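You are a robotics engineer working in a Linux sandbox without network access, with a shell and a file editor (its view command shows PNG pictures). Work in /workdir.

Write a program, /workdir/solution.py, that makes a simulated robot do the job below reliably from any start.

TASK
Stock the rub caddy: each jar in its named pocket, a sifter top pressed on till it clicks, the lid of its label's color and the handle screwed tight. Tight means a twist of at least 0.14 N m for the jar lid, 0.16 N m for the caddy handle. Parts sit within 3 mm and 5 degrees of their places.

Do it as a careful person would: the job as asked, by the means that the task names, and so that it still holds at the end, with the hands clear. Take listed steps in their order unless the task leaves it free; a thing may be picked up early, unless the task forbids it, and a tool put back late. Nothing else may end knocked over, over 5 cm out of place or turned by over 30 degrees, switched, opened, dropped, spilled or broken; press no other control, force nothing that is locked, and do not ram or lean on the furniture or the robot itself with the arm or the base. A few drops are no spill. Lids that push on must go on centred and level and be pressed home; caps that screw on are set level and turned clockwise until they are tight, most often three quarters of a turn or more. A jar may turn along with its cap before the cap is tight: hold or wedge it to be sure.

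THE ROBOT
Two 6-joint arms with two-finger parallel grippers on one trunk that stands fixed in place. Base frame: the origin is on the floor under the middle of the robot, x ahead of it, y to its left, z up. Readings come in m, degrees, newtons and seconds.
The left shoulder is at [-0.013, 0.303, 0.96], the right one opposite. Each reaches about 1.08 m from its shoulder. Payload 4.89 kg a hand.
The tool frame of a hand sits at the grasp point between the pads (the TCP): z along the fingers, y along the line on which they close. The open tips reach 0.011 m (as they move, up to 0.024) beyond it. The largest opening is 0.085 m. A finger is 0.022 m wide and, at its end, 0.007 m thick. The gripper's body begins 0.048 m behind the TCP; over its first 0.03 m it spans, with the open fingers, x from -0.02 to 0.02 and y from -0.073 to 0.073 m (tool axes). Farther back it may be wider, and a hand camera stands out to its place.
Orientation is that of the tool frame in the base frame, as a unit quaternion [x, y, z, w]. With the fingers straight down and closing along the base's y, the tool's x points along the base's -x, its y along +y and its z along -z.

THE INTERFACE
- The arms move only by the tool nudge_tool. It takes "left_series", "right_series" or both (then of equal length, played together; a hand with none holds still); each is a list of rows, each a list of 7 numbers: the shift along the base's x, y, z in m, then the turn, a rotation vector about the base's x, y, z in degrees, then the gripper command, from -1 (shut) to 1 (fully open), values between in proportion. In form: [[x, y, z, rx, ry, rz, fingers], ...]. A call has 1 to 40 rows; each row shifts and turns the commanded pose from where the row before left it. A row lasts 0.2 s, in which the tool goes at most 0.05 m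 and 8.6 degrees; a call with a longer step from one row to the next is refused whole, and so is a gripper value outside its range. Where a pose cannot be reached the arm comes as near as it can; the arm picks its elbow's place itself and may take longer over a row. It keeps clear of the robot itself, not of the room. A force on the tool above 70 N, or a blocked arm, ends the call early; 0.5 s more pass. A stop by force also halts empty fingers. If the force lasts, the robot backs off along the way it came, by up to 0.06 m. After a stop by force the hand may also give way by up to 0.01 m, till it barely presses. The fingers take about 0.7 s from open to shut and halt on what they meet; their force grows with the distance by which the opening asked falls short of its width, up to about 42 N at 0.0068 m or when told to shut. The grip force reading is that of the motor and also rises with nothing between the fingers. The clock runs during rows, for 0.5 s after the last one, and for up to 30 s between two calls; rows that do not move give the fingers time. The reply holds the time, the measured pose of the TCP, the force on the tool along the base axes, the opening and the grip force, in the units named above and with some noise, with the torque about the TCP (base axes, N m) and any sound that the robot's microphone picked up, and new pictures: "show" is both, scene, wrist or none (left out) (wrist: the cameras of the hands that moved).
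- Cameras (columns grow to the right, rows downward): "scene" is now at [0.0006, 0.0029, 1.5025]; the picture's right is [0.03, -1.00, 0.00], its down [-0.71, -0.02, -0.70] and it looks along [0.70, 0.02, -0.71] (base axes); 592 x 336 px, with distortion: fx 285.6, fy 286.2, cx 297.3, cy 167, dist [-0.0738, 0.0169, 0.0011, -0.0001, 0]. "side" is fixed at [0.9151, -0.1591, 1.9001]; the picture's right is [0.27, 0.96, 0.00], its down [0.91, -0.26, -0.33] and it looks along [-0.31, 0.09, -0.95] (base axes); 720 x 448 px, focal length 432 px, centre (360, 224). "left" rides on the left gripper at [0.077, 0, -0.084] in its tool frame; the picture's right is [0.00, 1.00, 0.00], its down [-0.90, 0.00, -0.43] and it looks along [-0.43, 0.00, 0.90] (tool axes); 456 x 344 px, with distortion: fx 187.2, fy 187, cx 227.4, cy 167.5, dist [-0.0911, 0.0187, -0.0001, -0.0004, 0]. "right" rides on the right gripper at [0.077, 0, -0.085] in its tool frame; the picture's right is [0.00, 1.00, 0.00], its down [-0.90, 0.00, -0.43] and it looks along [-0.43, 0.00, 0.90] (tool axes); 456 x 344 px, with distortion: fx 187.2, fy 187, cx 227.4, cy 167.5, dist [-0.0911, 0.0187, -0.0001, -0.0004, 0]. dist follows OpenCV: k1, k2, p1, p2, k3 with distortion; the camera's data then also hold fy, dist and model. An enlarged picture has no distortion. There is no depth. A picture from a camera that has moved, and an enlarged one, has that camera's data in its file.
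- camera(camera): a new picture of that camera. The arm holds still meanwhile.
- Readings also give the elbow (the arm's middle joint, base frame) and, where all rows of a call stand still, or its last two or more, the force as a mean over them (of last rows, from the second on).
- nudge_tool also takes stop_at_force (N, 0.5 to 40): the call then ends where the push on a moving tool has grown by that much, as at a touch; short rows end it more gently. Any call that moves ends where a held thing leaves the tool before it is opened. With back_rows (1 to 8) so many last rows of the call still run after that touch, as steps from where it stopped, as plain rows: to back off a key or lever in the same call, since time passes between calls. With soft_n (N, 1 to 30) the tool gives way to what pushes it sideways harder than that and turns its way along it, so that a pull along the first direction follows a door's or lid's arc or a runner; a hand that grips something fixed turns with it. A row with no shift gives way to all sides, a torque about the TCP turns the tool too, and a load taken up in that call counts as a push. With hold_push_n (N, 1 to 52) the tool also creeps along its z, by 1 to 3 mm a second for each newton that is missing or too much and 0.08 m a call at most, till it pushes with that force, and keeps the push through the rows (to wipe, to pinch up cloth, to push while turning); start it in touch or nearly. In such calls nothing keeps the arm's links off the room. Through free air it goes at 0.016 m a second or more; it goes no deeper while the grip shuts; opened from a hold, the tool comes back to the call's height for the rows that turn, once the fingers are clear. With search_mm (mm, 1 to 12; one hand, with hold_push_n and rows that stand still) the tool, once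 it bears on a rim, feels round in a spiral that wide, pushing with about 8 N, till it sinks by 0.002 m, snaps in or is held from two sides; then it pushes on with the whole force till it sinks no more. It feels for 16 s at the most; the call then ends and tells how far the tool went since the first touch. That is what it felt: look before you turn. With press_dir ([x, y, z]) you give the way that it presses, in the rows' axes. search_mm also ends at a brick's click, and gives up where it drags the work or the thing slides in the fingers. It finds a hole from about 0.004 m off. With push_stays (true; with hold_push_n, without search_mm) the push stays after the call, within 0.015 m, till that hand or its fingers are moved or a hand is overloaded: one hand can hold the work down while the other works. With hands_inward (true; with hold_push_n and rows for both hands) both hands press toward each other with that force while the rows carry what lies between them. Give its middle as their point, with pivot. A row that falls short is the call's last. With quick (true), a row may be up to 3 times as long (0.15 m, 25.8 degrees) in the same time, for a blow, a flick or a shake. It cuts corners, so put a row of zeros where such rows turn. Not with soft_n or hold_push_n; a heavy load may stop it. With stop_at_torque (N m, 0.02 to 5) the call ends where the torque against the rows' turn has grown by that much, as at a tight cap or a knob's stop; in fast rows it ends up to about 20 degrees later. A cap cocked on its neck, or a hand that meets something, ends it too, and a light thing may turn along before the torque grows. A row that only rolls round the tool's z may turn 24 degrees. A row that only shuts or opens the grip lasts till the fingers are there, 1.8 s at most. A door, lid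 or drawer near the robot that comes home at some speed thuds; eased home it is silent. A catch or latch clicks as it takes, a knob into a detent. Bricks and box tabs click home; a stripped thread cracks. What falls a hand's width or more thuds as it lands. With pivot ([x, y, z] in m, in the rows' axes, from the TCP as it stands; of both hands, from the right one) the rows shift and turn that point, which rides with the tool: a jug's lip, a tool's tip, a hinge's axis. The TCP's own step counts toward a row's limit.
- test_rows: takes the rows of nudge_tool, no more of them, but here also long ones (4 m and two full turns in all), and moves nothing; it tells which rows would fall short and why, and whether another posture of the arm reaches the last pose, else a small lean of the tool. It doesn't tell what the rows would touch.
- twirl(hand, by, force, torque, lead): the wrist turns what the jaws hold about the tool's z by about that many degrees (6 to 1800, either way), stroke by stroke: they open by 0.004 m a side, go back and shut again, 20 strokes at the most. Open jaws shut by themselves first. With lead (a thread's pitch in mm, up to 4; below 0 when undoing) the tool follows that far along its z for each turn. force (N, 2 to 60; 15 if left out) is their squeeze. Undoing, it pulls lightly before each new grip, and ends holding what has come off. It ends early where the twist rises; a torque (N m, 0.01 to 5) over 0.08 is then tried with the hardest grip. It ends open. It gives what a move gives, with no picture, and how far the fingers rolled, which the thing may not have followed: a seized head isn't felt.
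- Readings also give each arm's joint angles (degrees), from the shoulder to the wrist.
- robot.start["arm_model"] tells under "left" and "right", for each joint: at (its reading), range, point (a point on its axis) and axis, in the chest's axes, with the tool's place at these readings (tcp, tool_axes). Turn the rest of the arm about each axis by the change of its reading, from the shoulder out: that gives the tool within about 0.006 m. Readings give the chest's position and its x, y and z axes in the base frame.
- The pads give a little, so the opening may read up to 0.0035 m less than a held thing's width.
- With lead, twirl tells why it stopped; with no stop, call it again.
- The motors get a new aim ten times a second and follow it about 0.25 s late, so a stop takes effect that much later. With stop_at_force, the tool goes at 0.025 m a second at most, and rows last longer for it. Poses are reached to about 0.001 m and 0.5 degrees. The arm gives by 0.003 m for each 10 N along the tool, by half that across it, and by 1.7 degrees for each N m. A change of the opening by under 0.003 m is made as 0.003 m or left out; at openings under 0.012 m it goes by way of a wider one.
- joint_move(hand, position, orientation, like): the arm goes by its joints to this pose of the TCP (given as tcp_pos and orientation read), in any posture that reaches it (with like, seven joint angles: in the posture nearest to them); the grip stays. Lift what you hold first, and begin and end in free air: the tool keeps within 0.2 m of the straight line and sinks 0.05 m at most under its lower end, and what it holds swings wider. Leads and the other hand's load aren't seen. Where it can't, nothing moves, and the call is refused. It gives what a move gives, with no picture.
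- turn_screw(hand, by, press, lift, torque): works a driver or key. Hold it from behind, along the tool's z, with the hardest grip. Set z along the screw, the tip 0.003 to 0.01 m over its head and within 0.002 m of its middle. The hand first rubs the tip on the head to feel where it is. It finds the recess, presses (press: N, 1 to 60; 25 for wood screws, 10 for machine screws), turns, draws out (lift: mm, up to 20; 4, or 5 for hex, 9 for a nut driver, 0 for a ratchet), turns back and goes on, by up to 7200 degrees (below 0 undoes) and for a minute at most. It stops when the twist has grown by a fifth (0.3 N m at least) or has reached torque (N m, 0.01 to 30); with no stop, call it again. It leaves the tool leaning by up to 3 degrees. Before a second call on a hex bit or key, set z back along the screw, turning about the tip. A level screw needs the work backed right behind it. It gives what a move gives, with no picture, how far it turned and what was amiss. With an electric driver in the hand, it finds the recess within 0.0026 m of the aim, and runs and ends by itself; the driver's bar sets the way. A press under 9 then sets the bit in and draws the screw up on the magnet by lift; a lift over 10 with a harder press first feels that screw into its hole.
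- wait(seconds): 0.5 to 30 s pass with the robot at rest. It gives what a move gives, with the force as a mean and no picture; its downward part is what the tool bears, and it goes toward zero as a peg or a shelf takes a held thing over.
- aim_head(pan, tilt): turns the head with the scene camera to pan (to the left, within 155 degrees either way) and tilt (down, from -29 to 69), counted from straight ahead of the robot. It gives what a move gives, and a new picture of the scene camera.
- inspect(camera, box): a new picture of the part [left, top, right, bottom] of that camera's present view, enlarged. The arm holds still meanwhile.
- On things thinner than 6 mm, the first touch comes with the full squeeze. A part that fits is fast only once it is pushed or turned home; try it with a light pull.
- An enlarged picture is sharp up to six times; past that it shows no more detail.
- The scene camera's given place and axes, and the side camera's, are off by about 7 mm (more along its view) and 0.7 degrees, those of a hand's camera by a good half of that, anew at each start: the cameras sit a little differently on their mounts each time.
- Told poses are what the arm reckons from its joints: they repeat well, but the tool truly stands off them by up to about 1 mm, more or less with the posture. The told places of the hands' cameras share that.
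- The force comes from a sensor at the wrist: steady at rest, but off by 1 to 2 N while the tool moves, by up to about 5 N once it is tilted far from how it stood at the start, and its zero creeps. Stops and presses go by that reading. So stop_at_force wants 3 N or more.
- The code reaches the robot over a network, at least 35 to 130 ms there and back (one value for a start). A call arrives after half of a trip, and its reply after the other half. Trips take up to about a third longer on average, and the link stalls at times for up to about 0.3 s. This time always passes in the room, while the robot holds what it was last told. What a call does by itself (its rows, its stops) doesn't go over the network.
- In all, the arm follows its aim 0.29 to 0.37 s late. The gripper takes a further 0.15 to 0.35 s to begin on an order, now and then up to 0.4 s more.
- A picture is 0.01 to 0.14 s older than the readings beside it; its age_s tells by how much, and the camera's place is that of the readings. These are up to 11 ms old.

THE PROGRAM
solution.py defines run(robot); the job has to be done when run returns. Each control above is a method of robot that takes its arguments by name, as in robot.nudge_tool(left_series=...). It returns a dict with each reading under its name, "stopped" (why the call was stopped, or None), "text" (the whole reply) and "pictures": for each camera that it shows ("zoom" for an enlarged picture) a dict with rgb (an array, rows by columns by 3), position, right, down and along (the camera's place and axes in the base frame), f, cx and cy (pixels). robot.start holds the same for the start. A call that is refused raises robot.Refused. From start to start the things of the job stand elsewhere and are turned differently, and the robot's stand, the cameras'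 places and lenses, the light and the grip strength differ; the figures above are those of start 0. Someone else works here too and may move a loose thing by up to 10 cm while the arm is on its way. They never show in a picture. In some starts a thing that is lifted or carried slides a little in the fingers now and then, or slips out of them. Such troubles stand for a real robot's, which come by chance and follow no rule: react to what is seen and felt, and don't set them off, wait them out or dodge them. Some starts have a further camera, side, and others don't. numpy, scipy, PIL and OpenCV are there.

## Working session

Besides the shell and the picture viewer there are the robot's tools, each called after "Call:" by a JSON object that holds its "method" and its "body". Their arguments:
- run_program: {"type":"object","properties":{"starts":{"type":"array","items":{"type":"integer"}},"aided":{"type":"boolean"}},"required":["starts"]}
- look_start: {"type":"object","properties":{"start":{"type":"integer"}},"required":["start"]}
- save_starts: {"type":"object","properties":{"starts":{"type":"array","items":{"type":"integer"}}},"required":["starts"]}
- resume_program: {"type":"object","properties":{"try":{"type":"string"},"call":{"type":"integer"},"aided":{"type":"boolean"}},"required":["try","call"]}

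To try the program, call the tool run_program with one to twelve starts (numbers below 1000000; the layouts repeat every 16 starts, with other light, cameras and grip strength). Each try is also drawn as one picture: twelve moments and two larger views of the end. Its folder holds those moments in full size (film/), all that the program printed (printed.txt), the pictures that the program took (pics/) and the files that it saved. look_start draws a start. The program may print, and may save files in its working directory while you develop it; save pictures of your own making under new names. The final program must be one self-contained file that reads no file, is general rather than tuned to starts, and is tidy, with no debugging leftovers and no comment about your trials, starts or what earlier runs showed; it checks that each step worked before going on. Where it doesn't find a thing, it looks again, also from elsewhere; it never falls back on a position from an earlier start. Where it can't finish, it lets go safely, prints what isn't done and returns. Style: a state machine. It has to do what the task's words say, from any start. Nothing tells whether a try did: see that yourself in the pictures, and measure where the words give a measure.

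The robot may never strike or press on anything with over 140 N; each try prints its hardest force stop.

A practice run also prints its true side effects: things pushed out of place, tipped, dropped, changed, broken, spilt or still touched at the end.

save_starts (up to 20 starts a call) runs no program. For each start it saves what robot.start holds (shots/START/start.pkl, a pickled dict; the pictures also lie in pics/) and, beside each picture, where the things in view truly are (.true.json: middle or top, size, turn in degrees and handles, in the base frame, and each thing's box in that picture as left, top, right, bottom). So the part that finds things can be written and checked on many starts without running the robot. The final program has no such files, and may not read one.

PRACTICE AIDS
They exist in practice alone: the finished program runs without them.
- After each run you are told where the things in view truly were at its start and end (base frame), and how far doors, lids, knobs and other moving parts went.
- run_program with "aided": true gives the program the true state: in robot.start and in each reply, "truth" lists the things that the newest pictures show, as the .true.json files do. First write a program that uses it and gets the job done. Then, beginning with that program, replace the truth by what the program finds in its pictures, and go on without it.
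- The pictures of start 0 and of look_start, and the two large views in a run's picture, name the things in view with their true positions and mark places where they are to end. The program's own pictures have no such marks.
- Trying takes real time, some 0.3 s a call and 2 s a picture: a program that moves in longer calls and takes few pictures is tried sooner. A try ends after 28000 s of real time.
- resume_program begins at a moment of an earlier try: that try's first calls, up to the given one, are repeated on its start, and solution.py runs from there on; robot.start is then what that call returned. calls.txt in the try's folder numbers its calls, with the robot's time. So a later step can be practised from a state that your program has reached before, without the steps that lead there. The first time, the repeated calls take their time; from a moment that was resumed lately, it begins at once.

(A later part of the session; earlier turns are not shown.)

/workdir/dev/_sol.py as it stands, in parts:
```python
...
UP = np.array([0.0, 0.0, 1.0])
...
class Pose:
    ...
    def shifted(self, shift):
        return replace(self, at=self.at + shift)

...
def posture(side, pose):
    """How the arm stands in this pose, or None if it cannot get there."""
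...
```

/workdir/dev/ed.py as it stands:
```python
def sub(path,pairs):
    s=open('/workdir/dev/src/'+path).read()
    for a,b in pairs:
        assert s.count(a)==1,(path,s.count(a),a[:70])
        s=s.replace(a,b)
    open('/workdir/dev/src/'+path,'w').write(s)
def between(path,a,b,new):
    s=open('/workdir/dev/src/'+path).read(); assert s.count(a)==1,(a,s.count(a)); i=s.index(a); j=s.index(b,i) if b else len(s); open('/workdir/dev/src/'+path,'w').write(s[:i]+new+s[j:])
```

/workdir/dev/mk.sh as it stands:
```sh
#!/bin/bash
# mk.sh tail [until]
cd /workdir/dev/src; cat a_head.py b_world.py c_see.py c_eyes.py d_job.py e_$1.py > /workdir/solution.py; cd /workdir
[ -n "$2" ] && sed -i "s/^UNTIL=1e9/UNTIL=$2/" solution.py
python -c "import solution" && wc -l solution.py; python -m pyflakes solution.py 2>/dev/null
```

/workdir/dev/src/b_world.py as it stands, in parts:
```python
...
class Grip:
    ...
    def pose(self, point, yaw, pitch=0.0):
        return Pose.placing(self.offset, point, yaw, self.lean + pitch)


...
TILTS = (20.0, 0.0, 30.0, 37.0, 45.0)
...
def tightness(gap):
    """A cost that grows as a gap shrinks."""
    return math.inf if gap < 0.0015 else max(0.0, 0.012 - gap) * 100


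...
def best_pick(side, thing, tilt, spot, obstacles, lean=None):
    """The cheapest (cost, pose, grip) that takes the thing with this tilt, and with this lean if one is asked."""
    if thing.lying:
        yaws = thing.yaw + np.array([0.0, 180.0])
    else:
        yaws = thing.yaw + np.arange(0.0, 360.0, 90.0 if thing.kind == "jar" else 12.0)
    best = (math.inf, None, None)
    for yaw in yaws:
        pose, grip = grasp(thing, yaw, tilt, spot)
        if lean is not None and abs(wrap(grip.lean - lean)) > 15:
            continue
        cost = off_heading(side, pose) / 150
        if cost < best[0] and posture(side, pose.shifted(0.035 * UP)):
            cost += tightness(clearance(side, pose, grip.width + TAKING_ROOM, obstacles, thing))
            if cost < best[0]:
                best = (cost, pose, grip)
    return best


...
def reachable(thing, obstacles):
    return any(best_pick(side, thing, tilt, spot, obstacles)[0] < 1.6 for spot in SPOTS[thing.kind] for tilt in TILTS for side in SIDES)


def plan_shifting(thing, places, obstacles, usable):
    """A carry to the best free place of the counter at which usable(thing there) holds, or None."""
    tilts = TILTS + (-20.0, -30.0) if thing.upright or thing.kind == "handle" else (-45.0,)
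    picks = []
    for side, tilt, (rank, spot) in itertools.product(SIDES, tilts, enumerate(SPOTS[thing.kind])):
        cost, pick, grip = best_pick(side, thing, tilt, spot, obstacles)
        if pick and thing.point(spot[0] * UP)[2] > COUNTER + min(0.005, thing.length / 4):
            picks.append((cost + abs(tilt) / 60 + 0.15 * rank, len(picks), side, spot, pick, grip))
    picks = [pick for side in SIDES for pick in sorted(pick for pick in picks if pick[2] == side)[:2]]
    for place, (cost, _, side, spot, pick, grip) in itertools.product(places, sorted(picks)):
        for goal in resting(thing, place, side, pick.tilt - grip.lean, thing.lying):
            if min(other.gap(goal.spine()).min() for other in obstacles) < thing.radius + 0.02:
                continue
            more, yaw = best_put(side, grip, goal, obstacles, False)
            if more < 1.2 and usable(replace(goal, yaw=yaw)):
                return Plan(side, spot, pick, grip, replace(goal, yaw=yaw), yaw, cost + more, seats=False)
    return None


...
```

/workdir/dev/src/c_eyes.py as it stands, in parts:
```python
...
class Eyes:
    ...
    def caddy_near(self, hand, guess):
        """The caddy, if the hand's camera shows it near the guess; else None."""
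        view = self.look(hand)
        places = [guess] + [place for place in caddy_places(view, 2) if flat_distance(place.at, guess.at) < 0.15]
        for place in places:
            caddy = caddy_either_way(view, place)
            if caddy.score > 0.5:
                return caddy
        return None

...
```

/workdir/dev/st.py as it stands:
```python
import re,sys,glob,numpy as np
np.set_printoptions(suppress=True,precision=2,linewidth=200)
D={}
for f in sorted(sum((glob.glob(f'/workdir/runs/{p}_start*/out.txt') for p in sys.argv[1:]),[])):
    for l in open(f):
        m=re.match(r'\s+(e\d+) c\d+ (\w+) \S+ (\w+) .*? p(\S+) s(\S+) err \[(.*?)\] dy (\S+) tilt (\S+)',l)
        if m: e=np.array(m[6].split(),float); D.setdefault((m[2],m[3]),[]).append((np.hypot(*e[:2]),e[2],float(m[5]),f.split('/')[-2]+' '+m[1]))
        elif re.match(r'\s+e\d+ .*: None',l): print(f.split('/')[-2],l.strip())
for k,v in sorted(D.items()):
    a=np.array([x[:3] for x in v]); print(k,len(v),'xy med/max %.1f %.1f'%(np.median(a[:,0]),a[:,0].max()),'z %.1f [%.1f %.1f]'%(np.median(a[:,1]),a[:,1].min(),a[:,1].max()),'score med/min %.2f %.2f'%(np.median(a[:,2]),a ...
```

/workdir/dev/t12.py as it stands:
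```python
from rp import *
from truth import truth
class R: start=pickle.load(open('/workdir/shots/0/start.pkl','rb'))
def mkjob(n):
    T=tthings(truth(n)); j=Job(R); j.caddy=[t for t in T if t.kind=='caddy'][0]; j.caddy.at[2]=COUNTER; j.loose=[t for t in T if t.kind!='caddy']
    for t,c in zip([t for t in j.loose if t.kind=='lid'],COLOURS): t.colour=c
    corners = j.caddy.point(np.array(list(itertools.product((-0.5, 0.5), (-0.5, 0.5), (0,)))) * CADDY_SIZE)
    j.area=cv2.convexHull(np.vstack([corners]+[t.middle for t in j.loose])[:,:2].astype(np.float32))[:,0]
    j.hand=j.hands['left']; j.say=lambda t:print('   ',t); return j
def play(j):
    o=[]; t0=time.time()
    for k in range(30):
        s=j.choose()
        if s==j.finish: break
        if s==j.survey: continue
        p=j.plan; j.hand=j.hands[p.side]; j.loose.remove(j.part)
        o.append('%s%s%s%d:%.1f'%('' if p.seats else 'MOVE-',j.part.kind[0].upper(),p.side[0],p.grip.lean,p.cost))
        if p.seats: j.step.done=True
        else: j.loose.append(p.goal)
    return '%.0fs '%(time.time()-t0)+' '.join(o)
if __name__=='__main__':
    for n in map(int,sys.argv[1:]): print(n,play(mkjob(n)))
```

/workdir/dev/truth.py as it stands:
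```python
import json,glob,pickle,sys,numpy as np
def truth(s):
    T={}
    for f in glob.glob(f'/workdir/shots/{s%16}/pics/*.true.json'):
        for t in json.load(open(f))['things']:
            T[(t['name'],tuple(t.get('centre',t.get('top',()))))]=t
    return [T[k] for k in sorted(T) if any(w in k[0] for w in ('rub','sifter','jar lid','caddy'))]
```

```bash
cd /workdir/dev; python - <<'E'
from ed import *
sub('b_world.py',[
('''    tilts = TILTS + (-20.0, -30.0) if thing.upright or thing.kind == "handle" else (-45.0,)
''','''    tilts = np.arange(-44.0, 45.0, 4.0) if thing.upright or thing.kind == "handle" else (-45.0,)
'''),
('[0] < 1.6 for spot','[0] < 1.2 for spot'),
('''        if cost < best[0] and posture(side, pose.shifted(0.035 * UP)):
            cost += tightness(''','''        if cost < best[0] and posture(side, pose.shifted(0.015 * UP)):
            cost += 0.5 * (posture(side, pose.shifted(0.04 * UP)) is None)
            cost += tightness('''),
('cost + abs(tilt) / 60 + 0.15 * rank','cost + abs(tilt - 10) / 80 + 0.15 * rank'),
])
E
python t12.py 0 2 6 15; ./mk.sh dev 45
```

```text
0 10s MOVE-Sr32:0.5 Jr20:0.2 Jr20:0.2 Jr45:0.8 Jl45:0.8 Sl20:1.0 Sr20:1.0 Sr20:1.0 Sr20:1.0 Lr20:0.8 Lr20:0.8 Lr20:1.1 Ll30:1.1 Hr45:1.1
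2 14s Jl20:0.2 Jr20:0.3 Jr20:0.7 Jr20:0.8 Sr30:1.2 Sl20:1.0 Sr20:1.0 Sr20:2.1 Lr20:0.8 Lr30:1.0 Ll20:0.8 Ll20:0.9 MOVE-Hr-74:0.8 Hl45:1.2
6 5s Jl37:0.6 Jr20:0.3 Jr45:0.7 Jl45:0.5 Sl37:1.3 Sl45:1.4 Sr30:1.3 Sr20:1.4 Lr30:1.1 Lr30:1.3 Ll45:1.4 Ll45:1.6 MOVE-Hr98:0.7 Hr45:1.3
15 8s Jl30:0.6 Jr20:0.2 Jr45:0.5 Jr45:0.7 Sr37:1.3 Sr30:1.1 Sr30:1.0 Sr30:1.0 Lr30:1.0 Lr30:1.1 Lr30:1.2 Ll20:1.1 MOVE-Hr98:1.1 Hr45:1.0
1830 solution.py
```

Call:
{"method": "run_program", "body": {"starts": [2,3,6,7,8]}}

```text
start 2: the program ran to its end; ended at 46 s after 49 calls; force stops 0; side effects: none; picture: runs/023_start2/film.png
truly, at the start (base frame, m): rub caddy middle [0.841, -0.05, 0.935], turned -90.0 degrees; beef rub jar middle [0.727, -0.184, 0.958], turned -34.0 degrees; pork rub jar middle [0.644, -0.023, 0.958], turned -166.0 degrees; chicken rub jar middle [0.662, -0.262, 0.958], turned -118.0 degrees; lamb rub jar middle [0.614, 0.097, 0.958], turned 164.0 degrees; sifter top middle [0.688, 0.119, 0.914], turned -106.0 degrees; jar lid middle [0.744, -0.259, 0.92], turned 162.0 degrees; sifter top middle [0.608, 0.174, 0.914], turned -23.0 degrees; jar lid middle [0.807, 0.233, 0.92], turned 31.0 degrees; sifter top middle [0.946, -0.081, 0.914], turned 83.0 degrees; jar lid middle [0.601, -0.185, 0.92], turned -87.0 degrees; sifter top middle [0.889, -0.32, 0.914], turned 132.0 degrees; jar lid middle [0.723, -0.05, 0.92], turned -13.0 degrees; caddy handle middle [0.773, 0.109, 0.925], turned 86.0 degrees; head of the pepper mill middle [0.84, -0.63, 1.053], turned to 0.0 degrees (shut 0.0, open 3600.0)
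truly, at the end (base frame, m): rub caddy middle [0.841, -0.05, 0.935], turned -90.0 degrees; beef rub jar middle [0.727, -0.184, 0.958], turned -34.0 degrees; pork rub jar middle [0.644, -0.023, 0.958], turned -166.0 degrees; chicken rub jar middle [0.662, -0.262, 0.958], turned -118.0 degrees; lamb rub jar middle [0.614, 0.097, 0.958], turned 164.0 degrees; sifter top middle [0.688, 0.119, 0.914], turned -106.0 degrees; jar lid middle [0.744, -0.259, 0.92], turned 162.0 degrees; sifter top middle [0.608, 0.174, 0.914], turned -23.0 degrees; jar lid middle [0.807, 0.233, 0.92], turned 31.0 degrees; sifter top middle [0.946, -0.081, 0.914], turned 83.0 degrees; jar lid middle [0.601, -0.185, 0.92], turned -87.0 degrees; sifter top middle [0.889, -0.32, 0.914], turned 132.0 degrees; jar lid middle [0.723, -0.05, 0.92], turned -13.0 degrees; caddy handle middle [0.773, 0.109, 0.925], turned 86.0 degrees; bowl of soapy water middle [1.06, -0.08, 0.944], turned 0.0 degrees; cutlery drawer middle [0.806, 0.1, 0.758], slid to 0.0 (shut 0.0, open 0.425)
truly, parts that move: head of the pepper mill turns from 0 (shut) to 3600 (open) degrees: 0 at the start, 0 to 0 on the way, 0 at the end; corner drawer slides from 0 (shut) to 425 (open) mm: 0 at the start, 0 to 0 on the way, 0 at the end; cutlery drawer slides from 0 (shut) to 425 (open) mm: 0 at the start, 0 to 0 on the way, 0 at the end
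[cut]

start 3: the program ran to its end; ended at 49 s after 51 calls; force stops 0; side effects: none; picture: runs/023_start3/film.png
truly, at the start (base frame, m): rub caddy middle [0.932, -0.058, 0.935], turned 94.0 degrees; beef rub jar middle [0.664, -0.404, 0.958], turned 126.0 degrees; pork rub jar middle [0.82, 0.168, 0.958], turned -155.0 degrees; chicken rub jar middle [0.815, -0.467, 0.958], turned -16.0 degrees; lamb rub jar middle [0.744, 0.132, 0.958], turned 65.0 degrees; sifter top middle [0.828, 0.097, 0.914], turned -65.0 degrees; jar lid middle [0.812, -0.186, 0.92], turned -78.0 degrees; sifter top middle [0.666, 0.067, 0.914], turned 119.0 degrees; jar lid middle [0.703, -0.187, 0.92], turned -83.0 degrees; sifter top middle [0.833, 0.026, 0.914], turned -23.0 degrees; jar lid middle [0.686, -0.116, 0.92], turned 124.0 degrees; sifter top middle [0.924, -0.33, 0.914], turned -74.0 degrees; jar lid middle [0.664, -0.019, 0.92], turned -125.0 degrees; caddy handle middle [0.733, -0.321, 0.925], turned 8.0 degrees
truly, at the end (base frame, m): rub caddy middle [0.932, -0.058, 0.935], turned 94.0 degrees; beef rub jar middle [0.664, -0.404, 0.958], turned 126.0 degrees; pork rub jar middle [0.82, 0.168, 0.958], turned -155.0 degrees; chicken rub jar middle [0.815, -0.467, 0.958], turned -16.0 degrees; lamb rub jar middle [0.744, 0.132, 0.958], turned 65.0 degrees; sifter top middle [0.828, 0.097, 0.914], turned -65.0 degrees; jar lid middle [0.812, -0.186, 0.92], turned -78.0 degrees; sifter top middle [0.666, 0.067, 0.914], turned 119.0 degrees; jar lid middle [0.703, -0.187, 0.92], turned -83.0 degrees; sifter top middle [0.833, 0.026, 0.914], turned -23.0 degrees; jar lid middle [0.686, -0.116, 0.92], turned 124.0 degrees; sifter top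 middle [0.924, -0.33, 0.914], turned -74.0 degrees; jar lid middle [0.664, -0.019, 0.92], turned -125.0 degrees; caddy handle middle [0.733, -0.321, 0.925], turned 8.0 degrees; mild mustard bottle middle [1.16, 0.19, 1.002], turned -95.0 degrees; dish cloth middle [0.851, 0.371, 0.911], its own corners [[0.722, 0.19, 0.911], [1.02, 0.241, 0.911], [0.976, 0.541, 0.911], [0.677, 0.491, 0.911]], 100% lying open
truly, parts that move: cutlery drawer slides from 0 (shut) to 425 (open) mm: 0 at the start, 0 to 0 on the way, 0 at the end; corner drawer slides from 0 (shut) to 425 (open) mm: 0 at the start, 0 to 0 on the way, 0 at the end
[cut]

start 6: the program ran to its end; ended at 47 s after 49 calls; force stops 0; side effects: none; picture: runs/023_start6/film.png
truly, at the start (base frame, m): rub caddy middle [0.974, -0.056, 0.935], turned -101.0 degrees; beef rub jar middle [0.792, -0.168, 0.958], turned -9.0 degrees; pork rub jar middle [0.855, 0.177, 0.958], turned -105.0 degrees; chicken rub jar middle [0.723, -0.363, 0.958], turned 2.0 degrees; lamb rub jar middle [0.738, 0.166, 0.958], turned -166.0 degrees; sifter top middle [0.677, 0.012, 0.915], turned -88.0 degrees; jar lid middle [0.739, 0.03, 0.92], turned 173.0 degrees; sifter top middle [0.723, -0.167, 0.914], turned 142.0 degrees; jar lid middle [0.811, 0.055, 0.92], turned -69.0 degrees; sifter top middle [0.847, -0.099, 0.914], turned 48.0 degrees; jar lid middle [0.955, -0.288, 0.92], turned 58.0 degrees; sifter top middle [0.695, -0.286, 0.914], turned 0.0 degrees; jar lid middle [0.765, -0.087, 0.92], turned -90.0 degrees; caddy handle middle [0.744, -0.23, 0.925], turned -174.0 degrees
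truly, at the end (base frame, m): rub caddy middle [0.974, -0.056, 0.935], turned -101.0 degrees; beef rub jar middle [0.792, -0.168, 0.958], turned -9.0 degrees; pork rub jar middle [0.855, 0.177, 0.958], turned -105.0 degrees; chicken rub jar middle [0.723, -0.363, 0.958], turned 2.0 degrees; lamb rub jar middle [0.738, 0.166, 0.958], turned -166.0 degrees; sifter top middle [0.677, 0.012, 0.915], turned -88.0 degrees; jar lid middle [0.739, 0.03, 0.92], turned 173.0 degrees; sifter top middle [0.723, -0.167, 0.914], turned 142.0 degrees; jar lid middle [0.811, 0.055, 0.92], turned -69.0 degrees; sifter top middle [0.847, -0.099, 0.914], turned 48.0 degrees; jar lid middle [0.955, -0.288, 0.92], turned 58.0 degrees; sifter top middle [0.695, -0.286, 0.914], turned 0.0 degrees; jar lid middle [0.765, -0.087, 0.92], turned -90.0 degrees; caddy handle middle [0.744, -0.23, 0.925], turned -174.0 degrees; bowl of soapy water middle [1.16, -0.08, 0.944], turned 0.0 degrees; corner drawer middle [0.906, -0.325, 0.758], slid to 0.0 (shut 0.0, open 0.425)
truly, parts that move: cutlery drawer slides from 0 (shut) to 425 (open) mm: 0 at the start, 0 to 0 on the way, 0 at the end; corner drawer slides from 0 (shut) to 425 (open) mm: 0 at the start, 0 to 0 on the way, 0 at the end
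[cut]

start 7: the program ran to its end; ended at 45 s after 54 calls; force stops 0; side effects: none; picture: runs/023_start7/film.png
truly, at the start (base frame, m): rub caddy middle [0.7, -0.508, 0.935], turned -138.0 degrees; beef rub jar middle [0.278, -0.649, 0.958], turned -43.0 degrees; pork rub jar middle [0.666, -0.379, 0.958], turned 121.0 degrees; chicken rub jar middle [0.535, -0.732, 0.958], turned 72.0 degrees; lamb rub jar middle [0.677, -0.205, 0.958], turned 80.0 degrees; sifter top middle [0.483, -0.399, 0.914], turned -47.0 degrees; jar lid middle [0.355, -0.542, 0.92], turned -25.0 degrees; sifter top middle [0.746, -0.32, 0.914], turned 147.0 degrees; jar lid middle [0.605, -0.313, 0.92], turned 58.0 degrees; sifter top middle [0.567, -0.248, 0.915], turned -145.0 degrees; jar lid middle [0.448, -0.453, 0.92], turned 48.0 degrees; sifter top middle [0.579, -0.46, 0.914], turned -123.0 degrees; jar lid middle [0.402, -0.769, 0.92], turned 172.0 degrees; caddy handle middle [0.488, -0.543, 0.925], turned -132.0 degrees
truly, at the end (base frame, m): rub caddy middle [0.7, -0.508, 0.935], turned -138.0 degrees; beef rub jar middle [0.278, -0.649, 0.958], turned -43.0 degrees; pork rub jar middle [0.666, -0.379, 0.958], turned 121.0 degrees; chicken rub jar middle [0.535, -0.732, 0.958], turned 72.0 degrees; lamb rub jar middle [0.677, -0.205, 0.958], turned 80.0 degrees; sifter top middle [0.483, -0.399, 0.914], turned -47.0 degrees; jar lid middle [0.355, -0.542, 0.92], turned -25.0 degrees; sifter top middle [0.746, -0.32, 0.914], turned 147.0 degrees; jar lid middle [0.605, -0.313, 0.92], turned 58.0 degrees; sifter top middle [0.567, -0.248, 0.915], turned -145.0 degrees; jar lid middle [0.448, -0.453, 0.92], turned 48.0 degrees; sifter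 top middle [0.579, -0.46, 0.914], turned -123.0 degrees; jar lid middle [0.402, -0.769, 0.92], turned 172.0 degrees; caddy handle middle [0.488, -0.543, 0.925], turned -132.0 degrees; bowl of soapy water middle [0.764, -0.735, 0.944], turned -45.0 degrees; dial middle [0.538, -1.018, 0.958], turned to 0.0 degrees (shut 0.0, open 355.0)
truly, parts that move: cutlery drawer slides from 0 (shut) to 425 (open) mm: 0 at the start, 0 to 0 on the way, 0 at the end; dial turns from 0 (shut) to 355 (open) degrees: 0 at the start, 0 to 0 on the way, 0 at the end
[cut]

start 8: the program ran to its end; ended at 48 s after 50 calls; force stops 0; side effects: none; picture: runs/023_start8/film.png
truly, at the start (base frame, m): rub caddy middle [0.618, 0.615, 0.935], turned -46.0 degrees; beef rub jar middle [0.832, 0.426, 0.958], turned -48.0 degrees; pork rub jar middle [0.483, 0.813, 0.958], turned -6.0 degrees; chicken rub jar middle [0.714, 0.228, 0.958], turned -19.0 degrees; lamb rub jar middle [0.216, 0.615, 0.958], turned 16.0 degrees; sifter top middle [0.29, 0.65, 0.914], turned -17.0 degrees; jar lid middle [0.355, 0.729, 0.92], turned -48.0 degrees; sifter top middle [0.427, 0.557, 0.914], turned -6.0 degrees; jar lid middle [0.505, 0.37, 0.92], turned 17.0 degrees; sifter top middle [0.672, 0.392, 0.914], turned 156.0 degrees; jar lid middle [0.621, 0.251, 0.92], turned 23.0 degrees; sifter top middle [0.418, 0.663, 0.914], turned 79.0 degrees; jar lid middle [0.363, 0.517, 0.92], turned -9.0 degrees; caddy handle middle [0.524, 0.466, 0.925], turned -47.0 degrees; dish cloth middle [0.233, 0.899, 0.911], its own corners [[0.27, 0.68, 0.911], [0.445, 0.927, 0.911], [0.201, 1.108, 0.911], [0.026, 0.861, 0.911]], 100% lying open; lid middle [0.495, 1.061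, 1.137], turned -35.0 degrees
truly, at the end (base frame, m): rub caddy middle [0.618, 0.615, 0.935], turned -46.0 degrees; beef rub jar middle [0.832, 0.426, 0.958], turned -48.0 degrees; pork rub jar middle [0.483, 0.813, 0.958], turned -6.0 degrees; chicken rub jar middle [0.714, 0.228, 0.958], turned -19.0 degrees; lamb rub jar middle [0.216, 0.615, 0.958], turned 16.0 degrees; sifter top middle [0.29, 0.65, 0.914], turned -17.0 degrees; jar lid middle [0.355, 0.729, 0.92], turned -48.0 degrees; sifter top middle [0.427, 0.557, 0.914], turned -6.0 degrees; jar lid middle [0.505, 0.37, 0.92], turned 17.0 degrees; sifter top middle [0.672, 0.392, 0.914], turned 156.0 degrees; jar lid middle [0.621, 0.251, 0.92], turned 23.0 degrees; sifter top middle [0.418, 0.663, 0.914], turned 79.0 degrees; jar lid middle [0.363, 0.517, 0.92], turned -9.0 degrees; caddy handle middle [0.524, 0.466, 0.925], turned -47.0 degrees; head of the pepper mill middle [1.004, 0.184, 1.053], turned to 0.0 degrees (shut 0.0, open 3600.0); empty pepper mill middle [1.004, 0.184, 0.969], turned 45.0 degrees
truly, parts that move: cutlery drawer slides from 0 (shut) to 425 (open) mm: 0 at the start, 0 to 0 on the way, 0 at the end; head of the pepper mill turns from 0 (shut) to 3600 (open) degrees: 0 at the start, 0 to 0 on the way, 0 at the end
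[cut]
```

```bash
cd /workdir/runs; for d in 023_start*; do head -3 $d/out.txt | cut -c1-150; done
```

```text
  e001 c4 caddy_from_head 1.6s: caddy  [854. -44. 910.] y270 p0.0 s0.83
  e002 c6 caddy_near 1.3s: caddy  [844. -46. 910.] y270 p0.0 s0.77
  e003 c18 calibrate 1.2s: caddy  [840. -50. 910.] y270 p0.0 s0.86 [-2.5 -1.2  6.9  2.9 -3.1  5.9]
  e001 c4 caddy_from_head 1.8s: caddy  [936. -63. 910.] y94 p0.0 s0.81
  e002 c6 caddy_near 1.1s: caddy  [928. -56. 910.] y93 p0.0 s0.52
  e003 c18 calibrate 1.1s: caddy  [931. -58. 910.] y94 p0.0 s0.76 [-1.1 -0.2  4.5 -6.2 -2.8 -6.4]
  e001 c4 caddy_from_head 1.7s: caddy  [954. -58. 910.] y257 p0.0 s0.88
  e002 c6 caddy_near 1.0s: caddy  [980. -57. 910.] y259 p0.0 s0.76
  e003 c18 calibrate 1.1s: caddy  [974. -55. 910.] y259 p0.0 s0.89 [-1.7 -1.8 -0.2  4.1  7.7  1.8]
  e001 c4 caddy_from_head 1.6s: caddy  [ 727. -513.  910.] y222 p0.0 s0.90
  e002 c6 caddy_near 1.3s: caddy  [ 697. -507.  910.] y222 p0.0 s0.83
  e003 c18 calibrate 1.6s: caddy  [ 699. -506.  910.] y222 p0.0 s0.91 [ 2.9  1.5 -2.9  3.5 -0.9 -0.1]
  e001 c4 caddy_from_head 1.3s: caddy  [622. 616. 910.] y314 p0.0 s0.87
  e002 c6 caddy_near 1.5s: caddy  [617. 615. 910.] y314 p0.0 s0.81
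  e003 c18 calibrate 1.5s: caddy  [618. 614. 910.] y314 p0.0 s0.91 [-1.8  0.9 -0.4  3.   1.2  5.5]
```

```bash
cd /workdir/dev; python - <<'E'
from ed import *
sub('c_eyes.py',[('''            if caddy.score > 0.5:
                return caddy''','''            if caddy.score > 0.4:
                return caddy''')])
E
./mk.sh dev
```

```text
1830 solution.py
```

Call:
{"method": "run_program", "body": {"starts": [320,323,324,325,326,329], "aided": true}}

```text
start 320: the program ran to its end; ended at 912 s after 531 calls; force stops 0; side effects: none; picture: runs/024_start320/film.png
truly, at the start (base frame, m): rub caddy middle [0.891, -0.1, 0.935], turned -90.0 degrees; beef rub jar middle [0.691, -0.34, 0.958], turned 68.0 degrees; pork rub jar middle [0.74, 0.071, 0.958], turned 132.0 degrees; chicken rub jar middle [0.814, -0.336, 0.958], turned -101.0 degrees; lamb rub jar middle [0.857, 0.134, 0.958], turned -3.0 degrees; sifter top middle [0.994, -0.015, 0.914], turned 171.0 degrees; jar lid middle [0.669, -0.133, 0.92], turned 100.0 degrees; sifter top middle [0.791, -0.026, 0.914], turned -120.0 degrees; jar lid middle [0.752, -0.174, 0.92], turned -14.0 degrees; sifter top middle [0.912, -0.333, 0.914], turned -77.0 degrees; jar lid middle [0.705, -0.257, 0.92], turned -147.0 degrees; sifter top middle [0.624, -0.256, 0.915], turned -4.0 degrees; jar lid middle [0.696, -0.06, 0.92], turned -70.0 degrees; caddy handle middle [0.803, -0.232, 0.925], turned 88.0 degrees
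truly, at the end (base frame, m): rub caddy middle [0.892, -0.1, 0.935], turned -90.0 degrees; beef rub jar middle [0.9, 0.035, 0.97], turned 88.0 degrees; pork rub jar middle [0.899, -0.042, 0.97], turned 87.0 degrees; chicken rub jar middle [0.899, -0.158, 0.97], turned -92.0 degrees; lamb rub jar middle [0.898, -0.235, 0.97], turned -3.0 degrees; sifter top middle [0.899, -0.158, 1.017], turned 162.0 degrees; jar lid middle [0.9, 0.035, 1.015], turned 49.0 degrees; sifter top middle [0.9, 0.035, 1.017], turned -90.0 degrees; jar lid middle [0.899, -0.042, 1.015], turned -122.0 degrees; sifter top middle [0.898, -0.235, 1.017], turned -84.0 degrees; jar lid middle [0.899, -0.158, 1.015], turned 110.0 degrees; sifter top middle [0.899, -0.042, 1.017], turned -23.0 degrees; jar lid middle [0.898, -0.235, 1.015], turned 166.0 degrees; caddy handle middle [0.899, -0.1, 1.013], turned -173.0 degrees
truly, parts that move: corner drawer slides from 0 (shut) to 425 (open) mm: 0 at the start, 0 to 0 on the way, 0 at the end; head of the pepper mill turns from 0 (shut) to 3600 (open) degrees: 0 at the start, 0 to 0 on the way, 0 at the end; cutlery drawer slides from 0 (shut) to 425 (open) mm: 0 at the start, 0 to 0 on the way, 0 at the end; dial turns from 0 (shut) to 355 (open) degrees: 0 at the start, 0 to 0 on the way, 0 at the end
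[  912 s] the caddy is stocked

start 323: the program ran to its end; ended at 947 s after 569 calls; force stops 0; side effects: none; picture: runs/024_start323/film.png
truly, at the start (base frame, m): rub caddy middle [0.932, -0.058, 0.935], turned 94.0 degrees; beef rub jar middle [0.664, -0.404, 0.958], turned 126.0 degrees; pork rub jar middle [0.82, 0.168, 0.958], turned -155.0 degrees; chicken rub jar middle [0.815, -0.467, 0.958], turned -16.0 degrees; lamb rub jar middle [0.744, 0.132, 0.958], turned 65.0 degrees; sifter top middle [0.828, 0.097, 0.914], turned -65.0 degrees; jar lid middle [0.812, -0.186, 0.92], turned -78.0 degrees; sifter top middle [0.666, 0.067, 0.914], turned 119.0 degrees; jar lid middle [0.703, -0.187, 0.92], turned -83.0 degrees; sifter top middle [0.833, 0.026, 0.914], turned -23.0 degrees; jar lid middle [0.686, -0.116, 0.92], turned 124.0 degrees; sifter top middle [0.924, -0.33, 0.914], turned -74.0 degrees; jar lid middle [0.664, -0.019, 0.92], turned -125.0 degrees; caddy handle middle [0.733, -0.321, 0.925], turned 8.0 degrees
truly, at the end (base frame, m): rub caddy middle [0.933, -0.058, 0.935], turned 94.0 degrees; beef rub jar middle [0.934, -0.193, 0.97], turned 91.0 degrees; pork rub jar middle [0.929, -0.116, 0.97], turned -179.0 degrees; chicken rub jar middle [0.922, 0.0, 0.97], turned 1.0 degrees; lamb rub jar middle [0.917, 0.076, 0.97], turned 91.0 degrees; sifter top middle [0.922, 0.0, 1.017], turned -101.0 degrees; jar lid middle [0.934, -0.193, 1.015], turned 172.0 degrees; sifter top middle [0.934, -0.193, 1.017], turned 78.0 degrees; jar lid middle [0.929, -0.116, 1.015], turned 173.0 degrees; sifter top middle [0.929, -0.116, 1.017], turned -53.0 degrees; jar lid middle [0.922, 0.0, 1.015], turned 13.0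 degrees; sifter top middle [0.917, 0.076, 1.017], turned -85.0 degrees; jar lid middle [0.917, 0.076, 1.015], turned -175.0 degrees; caddy handle middle [0.926, -0.058, 1.013], turned -169.0 degrees
truly, parts that move: cutlery drawer slides from 0 (shut) to 425 (open) mm: 0 at the start, 0 to 0 on the way, 0 at the end; corner drawer slides from 0 (shut) to 425 (open) mm: 0 at the start, 0 to 0 on the way, 0 at the end; head of the pepper mill turns from 0 (shut) to 3600 (open) degrees: 0 at the start, 0 to 0 on the way, 0 at the end; dial turns from 0 (shut) to 355 (open) degrees: 0 at the start, 0 to 0 on the way, 0 at the end
[  947 s] the caddy is stocked

start 324: the program ran to its end; ended at 991 s after 581 calls; force stops 0; side effects: none; picture: runs/024_start324/film.png
truly, at the start (base frame, m): rub caddy middle [0.914, -0.088, 0.935], turned 90.0 degrees; beef rub jar middle [0.887, -0.325, 0.958], turned -17.0 degrees; pork rub jar middle [0.781, 0.136, 0.958], turned -88.0 degrees; chicken rub jar middle [0.764, -0.163, 0.958], turned 171.0 degrees; lamb rub jar middle [0.646, 0.088, 0.958], turned -83.0 degrees; sifter top middle [0.891, 0.139, 0.914], turned -55.0 degrees; jar lid middle [0.738, 0.032, 0.92], turned 160.0 degrees; sifter top middle [0.74, -0.064, 0.914], turned -180.0 degrees; jar lid middle [0.815, 0.002, 0.92], turned 38.0 degrees; sifter top middle [0.664, -0.196, 0.914], turned -154.0 degrees; jar lid middle [0.782, -0.43, 0.92], turned -76.0 degrees; sifter top middle [0.644, -0.267, 0.914], turned 167.0 degrees; jar lid middle [0.678, -0.083, 0.92], turned 72.0 degrees; caddy handle middle [0.738, -0.283, 0.925], turned -173.0 degrees
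truly, at the end (base frame, m): rub caddy middle [0.916, -0.088, 0.935], turned 90.0 degrees; beef rub jar middle [0.909, -0.223, 0.97], turned 88.0 degrees; pork rub jar middle [0.909, -0.146, 0.97], turned -92.0 degrees; chicken rub jar middle [0.909, -0.03, 0.97], turned 178.0 degrees; lamb rub jar middle [0.909, 0.047, 0.97], turned -92.0 degrees; sifter top middle [0.909, -0.03, 1.017], turned -41.0 degrees; jar lid middle [0.909, -0.223, 1.015], turned 30.0 degrees; sifter top middle [0.909, -0.223, 1.017], turned 154.0 degrees; jar lid middle [0.909, -0.146, 1.015], turned -86.0 degrees; sifter top middle [0.909, -0.146, 1.017], turned 179.0 degrees; jar lid middle [0.909, -0.03, 1.015], turned -170.0 degrees; sifter top middle [0.909, 0.047, 1.017], turned -163.0 degrees; jar lid middle [0.909, 0.047, 1.015], turned 27.0 degrees; caddy handle middle [0.909, -0.088, 1.013], turned -156.0 degrees
truly, parts that move: corner drawer slides from 0 (shut) to 425 (open) mm: 0 at the start, 0 to 0 on the way, 0 at the end; cutlery drawer slides from 0 (shut) to 425 (open) mm: 0 at the start, 0 to 0 on the way, 0 at the end; dial turns from 0 (shut) to 355 (open) degrees: 0 at the start, 0 to 0 on the way, 0 at the end; head of the pepper mill turns from 0 (shut) to 3600 (open) degrees: 0 at the start, 0 to 0 on the way, 0 at the end
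[  102 s] the jar of pocket BEEF: the part has slipped out of the fingers
[  991 s] the caddy is stocked

start 325: the program ran to its end; ended at 999 s after 620 calls; force stops 0; side effects: none; picture: runs/024_start325/film.png
truly, at the start (base frame, m): rub caddy middle [0.841, -0.05, 0.935], turned -90.0 degrees; beef rub jar middle [0.781, -0.425, 0.958], turned 103.0 degrees; pork rub jar middle [0.66, 0.202, 0.958], turned 163.0 degrees; chicken rub jar middle [0.612, -0.188, 0.958], turned -3.0 degrees; lamb rub jar middle [0.741, -0.007, 0.958], turned -123.0 degrees; sifter top middle [0.589, 0.249, 0.914], turned 6.0 degrees; jar lid middle [0.626, 0.112, 0.92], turned 47.0 degrees; sifter top middle [0.925, -0.043, 0.914], turned 10.0 degrees; jar lid middle [0.704, 0.092, 0.92], turned 161.0 degrees; sifter top middle [0.944, 0.229, 0.914], turned -108.0 degrees; jar lid middle [0.639, -0.394, 0.92], turned -78.0 degrees; sifter top middle [0.897, -0.347, 0.914], turned -152.0 degrees; jar lid middle [0.741, -0.207, 0.92], turned -141.0 degrees; caddy handle middle [0.649, -0.319, 0.925], turned -28.0 degrees
truly, at the end (base frame, m): rub caddy middle [0.841, -0.051, 0.935], turned -90.0 degrees; beef rub jar middle [0.848, 0.084, 0.97], turned 87.0 degrees; pork rub jar middle [0.848, 0.007, 0.97], turned 177.0 degrees; chicken rub jar middle [0.847, -0.109, 0.97], turned -3.0 degrees; lamb rub jar middle [0.847, -0.186, 0.97], turned 177.0 degrees; sifter top middle [0.847, -0.109, 1.017], turned -44.0 degrees; jar lid middle [0.848, 0.084, 1.015], turned -16.0 degrees; sifter top middle [0.847, -0.186, 1.017], turned 5.0 degrees; jar lid middle [0.848, 0.007, 1.015], turned 99.0 degrees; sifter top middle [0.848, 0.007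, 1.017], turned -101.0 degrees; jar lid middle [0.847, -0.109, 1.015], turned -168.0 degrees; sifter top middle [0.848, 0.084, 1.017], turned -158.0 degrees; jar lid middle [0.847, -0.186, 1.015], turned 115.0 degrees; caddy handle middle [0.848, -0.051, 1.013], turned -170.0 degrees
truly, parts that move: corner drawer slides from 0 (shut) to 425 (open) mm: 0 at the start, 0 to 0 on the way, 0 at the end; head of the pepper mill turns from 0 (shut) to 3600 (open) degrees: 0 at the start, 0 to 0 on the way, 0 at the end; cutlery drawer slides from 0 (shut) to 425 (open) mm: 0 at the start, 0 to 0 on the way, 0 at the end; dial turns from 0 (shut) to 355 (open) degrees: 0 at the start, 0 to 0 on the way, 0 at the end
[  999 s] the caddy is stocked

start 326: the program ran to its end; ended at 1206 s after 736 calls; force stops 0; side effects: none; picture: runs/024_start326/film.png
truly, at the start (base frame, m): rub caddy middle [0.974, -0.056, 0.935], turned -101.0 degrees; beef rub jar middle [0.792, -0.168, 0.958], turned -9.0 degrees; pork rub jar middle [0.855, 0.177, 0.958], turned -105.0 degrees; chicken rub jar middle [0.723, -0.363, 0.958], turned 2.0 degrees; lamb rub jar middle [0.738, 0.166, 0.958], turned -166.0 degrees; sifter top middle [0.677, 0.012, 0.915], turned -88.0 degrees; jar lid middle [0.739, 0.03, 0.92], turned 173.0 degrees; sifter top middle [0.723, -0.167, 0.914], turned 142.0 degrees; jar lid middle [0.811, 0.055, 0.92], turned -69.0 degrees; sifter top middle [0.847, -0.099, 0.914], turned 48.0 degrees; jar lid middle [0.955, -0.288, 0.92], turned 58.0 degrees; sifter top middle [0.695, -0.286, 0.914], turned 0.0 degrees; jar lid middle [0.765, -0.087, 0.92], turned -90.0 degrees; caddy handle middle [0.744, -0.23, 0.925], turned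 -174.0 degrees; empty pepper mill middle [0.94, -0.63, 0.969], turned 0.0 degrees
truly, at the end (base frame, m): rub caddy middle [0.972, -0.054, 0.935], turned -102.0 degrees; beef rub jar middle [1.006, 0.077, 0.97], turned -13.0 degrees; pork rub jar middle [0.99, 0.002, 0.97], turned -104.0 degrees; chicken rub jar middle [0.967, -0.112, 0.97], turned -14.0 degrees; lamb rub jar middle [0.951, -0.187, 0.97], turned 166.0 degrees; sifter top middle [0.967, -0.112, 1.017], turned -137.0 degrees; jar lid middle [1.006, 0.077, 1.015], turned 107.0 degrees; sifter top middle [0.99, 0.002, 1.017], turned 119.0 degrees; jar lid middle [0.99, 0.002, 1.015], turned -151.0 degrees; sifter top middle [1.006, 0.077, 1.017], turned 72.0 degrees; jar lid middle [0.967, -0.112, 1.015], turned -39.0 degrees; sifter top middle [0.951, -0.187, 1.017], turned -79.0 degrees; jar lid middle [0.951, -0.187, 1.015], turned 148.0 degrees; caddy handle middle [0.978, -0.055, 1.013], turned 163.0 degrees
truly, parts that move: cutlery drawer slides from 0 (shut) to 425 (open) mm: 0 at the start, 0 to 0 on the way, 0 at the end; corner drawer slides from 0 (shut) to 425 (open) mm: 0 at the start, 0 to 0 on the way, 0 at the end; head of the pepper mill turns from 0 (shut) to 3600 (open) degrees: 0 at the start, 0 to 0 on the way, 0 at the end; dial turns from 0 (shut) to 355 (open) degrees: 0 at the start, 0 to 0 on the way, 0 at the end
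[  113 s] the jar of pocket CHICKEN: stopped 18.8 mm above its seat
[  120 s] the jar of pocket CHICKEN: stopped 19.5 mm above its seat
[  200 s] the sifter of pocket BEEF: the fingers closed to 0 mm
[  302 s] the sifter of pocket PORK: pressed hard, but no click was heard
[  614 s] the lid of pocket BEEF: stopped 9.6 mm above its seat
[  622 s] the lid of pocket BEEF: stopped 12.4 mm above its seat
[ 1206 s] the caddy is stocked

start 329: the program ran to its end; ended at 986 s after 656 calls; force stops 0; side effects: none; picture: runs/024_start329/film.png
truly, at the start (base frame, m): rub caddy middle [0.673, 0.619, 0.935], turned 133.0 degrees; beef rub jar middle [0.647, 0.45, 0.958], turned -108.0 degrees; pork rub jar middle [0.456, 0.642, 0.958], turned -61.0 degrees; chicken rub jar middle [0.502, 0.575, 0.958], turned 23.0 degrees; lamb rub jar middle [0.24, 0.702, 0.958], turned 36.0 degrees; sifter top middle [0.373, 0.713, 0.914], turned -117.0 degrees; jar lid middle [0.604, 0.325, 0.92], turned 82.0 degrees; sifter top middle [0.448, 0.465, 0.914], turned -52.0 degrees; jar lid middle [0.337, 0.587, 0.92], turned 120.0 degrees; sifter top middle [0.725, 0.258, 0.914], turned 71.0 degrees; jar lid middle [0.563, 0.415, 0.92], turned -93.0 degrees; sifter top middle [0.865, 0.458, 0.914], turned -68.0 degrees; jar lid middle [0.421, 0.545, 0.92], turned -40.0 degrees; caddy handle middle [0.549, 0.51, 0.925], turned -175.0 degrees
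truly, at the end (base frame, m): rub caddy middle [0.674, 0.621, 0.935], turned 132.0 degrees; beef rub jar middle [0.758, 0.515, 0.97], turned -51.0 degrees; pork rub jar middle [0.707, 0.573, 0.97], turned -51.0 degrees; chicken rub jar middle [0.63, 0.66, 0.97], turned 39.0 degrees; lamb rub jar middle [0.579, 0.717, 0.97], turned 39.0 degrees; sifter top middle [0.758, 0.515, 1.017], turned -125.0 degrees; jar lid middle [0.758, 0.515, 1.015], turned 37.0 degrees; sifter top middle [0.63, 0.66, 1.017], turned -26.0 degrees; jar lid middle [0.707, 0.573, 1.015], turned 82.0 degrees; sifter top middle [0.707, 0.573, 1.017], turned 130.0 degrees; jar lid middle [0.63, 0.66, 1.015], turned -130.0 degrees; sifter top middle [0.579, 0.717, 1.017], turned -39.0 degrees; jar lid middle [0.579, 0.717, 1.015], turned -111.0 degrees; caddy handle middle [0.669, 0.616, 1.013], turned -116.0 degrees
truly, parts that move: cutlery drawer slides from 0 (shut) to 425 (open) mm: 0 at the start, 0 to 0 on the way, 0 at the end; head of the pepper mill turns from 0 (shut) to 3600 (open) degrees: 0 at the start, 0 to 0 on the way, 0 at the end; corner drawer slides from 0 (shut) to 425 (open) mm: 0 at the start, 0 to 0 on the way, 0 at the end; dial turns from 0 (shut) to 355 (open) degrees: 0 at the start, 0 to 0 on the way, 0 at the end
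[  645 s] the handle: stopped 13.7 mm above its seat
[  986 s] the caddy is stocked
```

```bash
cd /workdir/runs; python ../dev/st.py 024 | cut -c1-150; cd 024_start326; grep -n -B4 -A3 -E "stopped 18.8|closed to|no click" out.txt | cut -c1-150 | grep -v loose; grep -B3 -A3 "stopped 9.6" out.txt | cut -c1-150
```

```text
('caddy_from_head', 'caddy') 6 xy med/max 25.3 47.9 z 0.0 [0.0 0.0] score med/min 0.79 0.72 | worst 024_start326 e001 | low 024_start329 e001
('caddy_near', 'caddy') 6 xy med/max 2.9 8.9 z 0.0 [0.0 0.0] score med/min 0.76 0.61 | worst 024_start320 e002 | low 024_start323 e002
('calibrate', 'caddy') 11 xy med/max 1.1 1.8 z 0.0 [0.0 0.0] score med/min 0.84 0.79 | worst 024_start323 e003 | low 024_start323 e003
('measure', 'handle') 11 xy med/max 1.1 1.6 z 1.3 [-0.2 2.2] score med/min 1.00 0.81 | worst 024_start323 e069 | low 024_start325 e069
('measure', 'jar') 26 xy med/max 1.1 2.6 z 0.5 [0.5 3.7] score med/min 1.00 0.79 | worst 024_start323 e019 | low 024_start324 e031
('measure', 'lid') 24 xy med/max 1.2 2.6 z 0.0 [0.0 0.0] score med/min 1.00 0.90 | worst 024_start323 e049 | low 024_start325 e064
('measure', 'sifter') 26 xy med/max 1.3 3.1 z 0.5 [-0.5 0.5] score med/min 1.00 0.88 | worst 024_start323 e039 | low 024_start320 e009
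('measure_caddy', 'caddy') 33 xy med/max 1.2 1.9 z -0.2 [-1.3 0.9] score med/min 0.82 0.45 | worst 024_start326 e020 | low 024_start324 e083
('measure_grip', 'handle') 10 xy med/max 1.2 1.7 z -0.5 [-0.9 0.9] score med/min 0.99 0.93 | worst 024_start324 e077 | low 024_start325 e070
('measure_grip', 'jar') 26 xy med/max 0.9 2.3 z -0.3 [-1.5 1.3] score med/min 0.98 0.82 | worst 024_start323 e020 | low 024_start323 e010
('measure_grip', 'lid') 26 xy med/max 0.8 4.1 z -0.5 [-3.1 0.8] score med/min 1.00 0.90 | worst 024_start326 e071 | low 024_start326 e059
('measure_grip', 'sifter') 25 xy med/max 1.2 2.7 z -0.3 [-2.1 1.0] score med/min 0.97 0.80 | worst 024_start323 e035 | low 024_start325 e045
('measure_seated', 'handle') 6 xy med/max 1.2 1.5 z -0.7 [-1.2 0.5] score med/min 0.94 0.87 | worst 024_start324 e084 | low 024_start329 e078
('measure_seated', 'jar') 48 xy med/max 0.9 2.5 z -0.3 [-1.6 1.3] score med/min 1.00 0.96 | worst 024_start323 e017 | low 024_start323 e012
('measure_seated', 'lid') 24 xy med/max 1.0 2.4 z -0.7 [-1.5 0.5] score med/min 0.99 0.75 | worst 024_start323 e057 | low 024_start329 e066
('measure_seated', 'sifter') 50 xy med/max 0.8 2.6 z -0.8 [-1.5 0.4] score med/min 1.00 0.99 | worst 024_start323 e042 | low 024_start320 e035
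27-  e013 c86 any_gone 0.1s: False
28-  e014 c88 measure 0.1s: jar yellow [ 724. -363.  910.] y-88 p0.0 s1.00 err [1.  0.1 0.5] dy 0.4 tilt 0
29-  e015 c95 measure_grip 0.1s: jar yellow [ 970. -113.  961.] y-11 p2.0 s0.95 err [-0.6 -0.   0.9] dy 0.7 tilt 0 d [-1.4 -0.5 -0.2]
30-  e016 c97 measure_caddy 0.5s: caddy  [973. -56. 911.] y259 p0.0 s0.91 err [-1.4  0.1  0.9] dy -0.3 tilt 0
31:[  113 s] the jar of pocket CHICKEN: stopped 18.8 mm above its seat
32-  e017 c104 measure_grip 0.0s: jar yellow [ 967. -113.  959.] y-11 p-0.2 s0.95 err [-0.7  0.5  0.9] dy 0.7 tilt 2 d [-0.  -0.   0.2]
33-  e018 c106 measure_caddy 0.4s: caddy  [972. -56. 911.] y259 p0.0 s0.85 err [-1.6  0.3  0.8] dy -0.4 tilt 0
34-[  120 s] the jar of pocket CHICKEN: stopped 19.5 mm above its seat
--
49-  e031 c157 measure_seated 0.1s: jar red [1006.   76.  923.] y259 p0.0 s0.99 err [ 0.4 -0.1  1.2] dy 0.5 tilt 0
50-[  188 s] the jar of pocket BEEF: done
51-  e032 c159 any_gone 0.2s: False
52-  e033 c161 measure 0.2s: sifter  [ 724. -168.  910.] y-86 p0.0 s0.98 err [ 1.4 -0.8  0.5] dy 0.0 tilt 0
53:[  200 s] the sifter of pocket BEEF: the fingers closed to 0 mm
54-  e034 c170 scan 1.4s: lid red 1.00; lid green 0.90; lid blue 0.99; sifter  0.90; sifter  0.90; sifter  0.81; sifter  0.93; handle  0.91
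55-  e035 c173 scan 1.3s: lid red 1.00; lid green 0.90; lid blue 0.99; sifter  0.90; sifter  0.90; sifter  0.81; sifter  0.93; handle  1.00
56-  e036 c178 scan 1.3s: lid red 1.00; lid green 0.90; lid blue 0.99; lid yellow 1.00; sifter  0.90; sifter  0.90; sifter  0.81; sifter  0.93; handle
--
72-  e042 c204 any_gone 0.2s: False
73-  e043 c206 measure 0.2s: sifter  [689. -79. 910.] y-92 p0.0 s0.95 err [1.  0.1 0.5] dy 0.0 tilt 0
74-  e044 c213 measure_grip 0.2s: sifter  [ 993.    0. 1061.] y-11 p-6.5 s0.90 err [ 2.3  0.1 -2.1] dy 0.0 tilt 0 d [0.  0.1 2.4]
75-  e045 c214 measure_seated 0.1s: jar blue [991.   1. 923.] y259 p0.0 s1.00 err [ 1.  -0.4  1. ] dy 0.5 tilt 0
76:[  302 s] the sifter of pocket PORK: pressed hard, but no click was heard
77-  e046 c229 measure_seated 0.2s: sifter  [ 991.    1. 1014.] y259 p0.0 s1.00 err [0.9 0.5 0.3] dy 0.0 tilt 0
78-[  304 s] the sifter of pocket PORK: done
79-  e047 c232 any_gone 0.1s: False
  e068 c389 measure 0.1s: lid red [740.  30. 910.] y-74 p0.0 s1.00 err [ 1.2 -0.4  0. ] dy 0.0 tilt 0
  e069 c396 measure_grip 0.1s: lid red [1008.   74. 1063.] y-11 p-8.0 s1.00 err [ 4.  -0.8 -3.1] dy 0.0 tilt 0 d [ 1.6 -0.7  3. ]
  e070 c397 measure_seated 0.2s: sifter  [1006.   76. 1013.] y259 p0.0 s1.00 err [0.2 0.2 0.2] dy 0.0 tilt 0
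[  614 s] the lid of pocket BEEF: stopped 9.6 mm above its seat
  e071 c403 measure_grip 0.1s: lid red [1008.   75. 1069.] y-11 p8.4 s1.00 err [ 4.1 -0.3 -0.3] dy 0.0 tilt 11 d [-2.5  0.3  0.4]
  e072 c404 measure_seated 0.2s: sifter  [1006.   76. 1013.] y259 p0.0 s1.00 err [0.5 0.1 0.3] dy 0.0 tilt 0
[  622 s] the lid of pocket BEEF: stopped 12.4 mm above its seat
```

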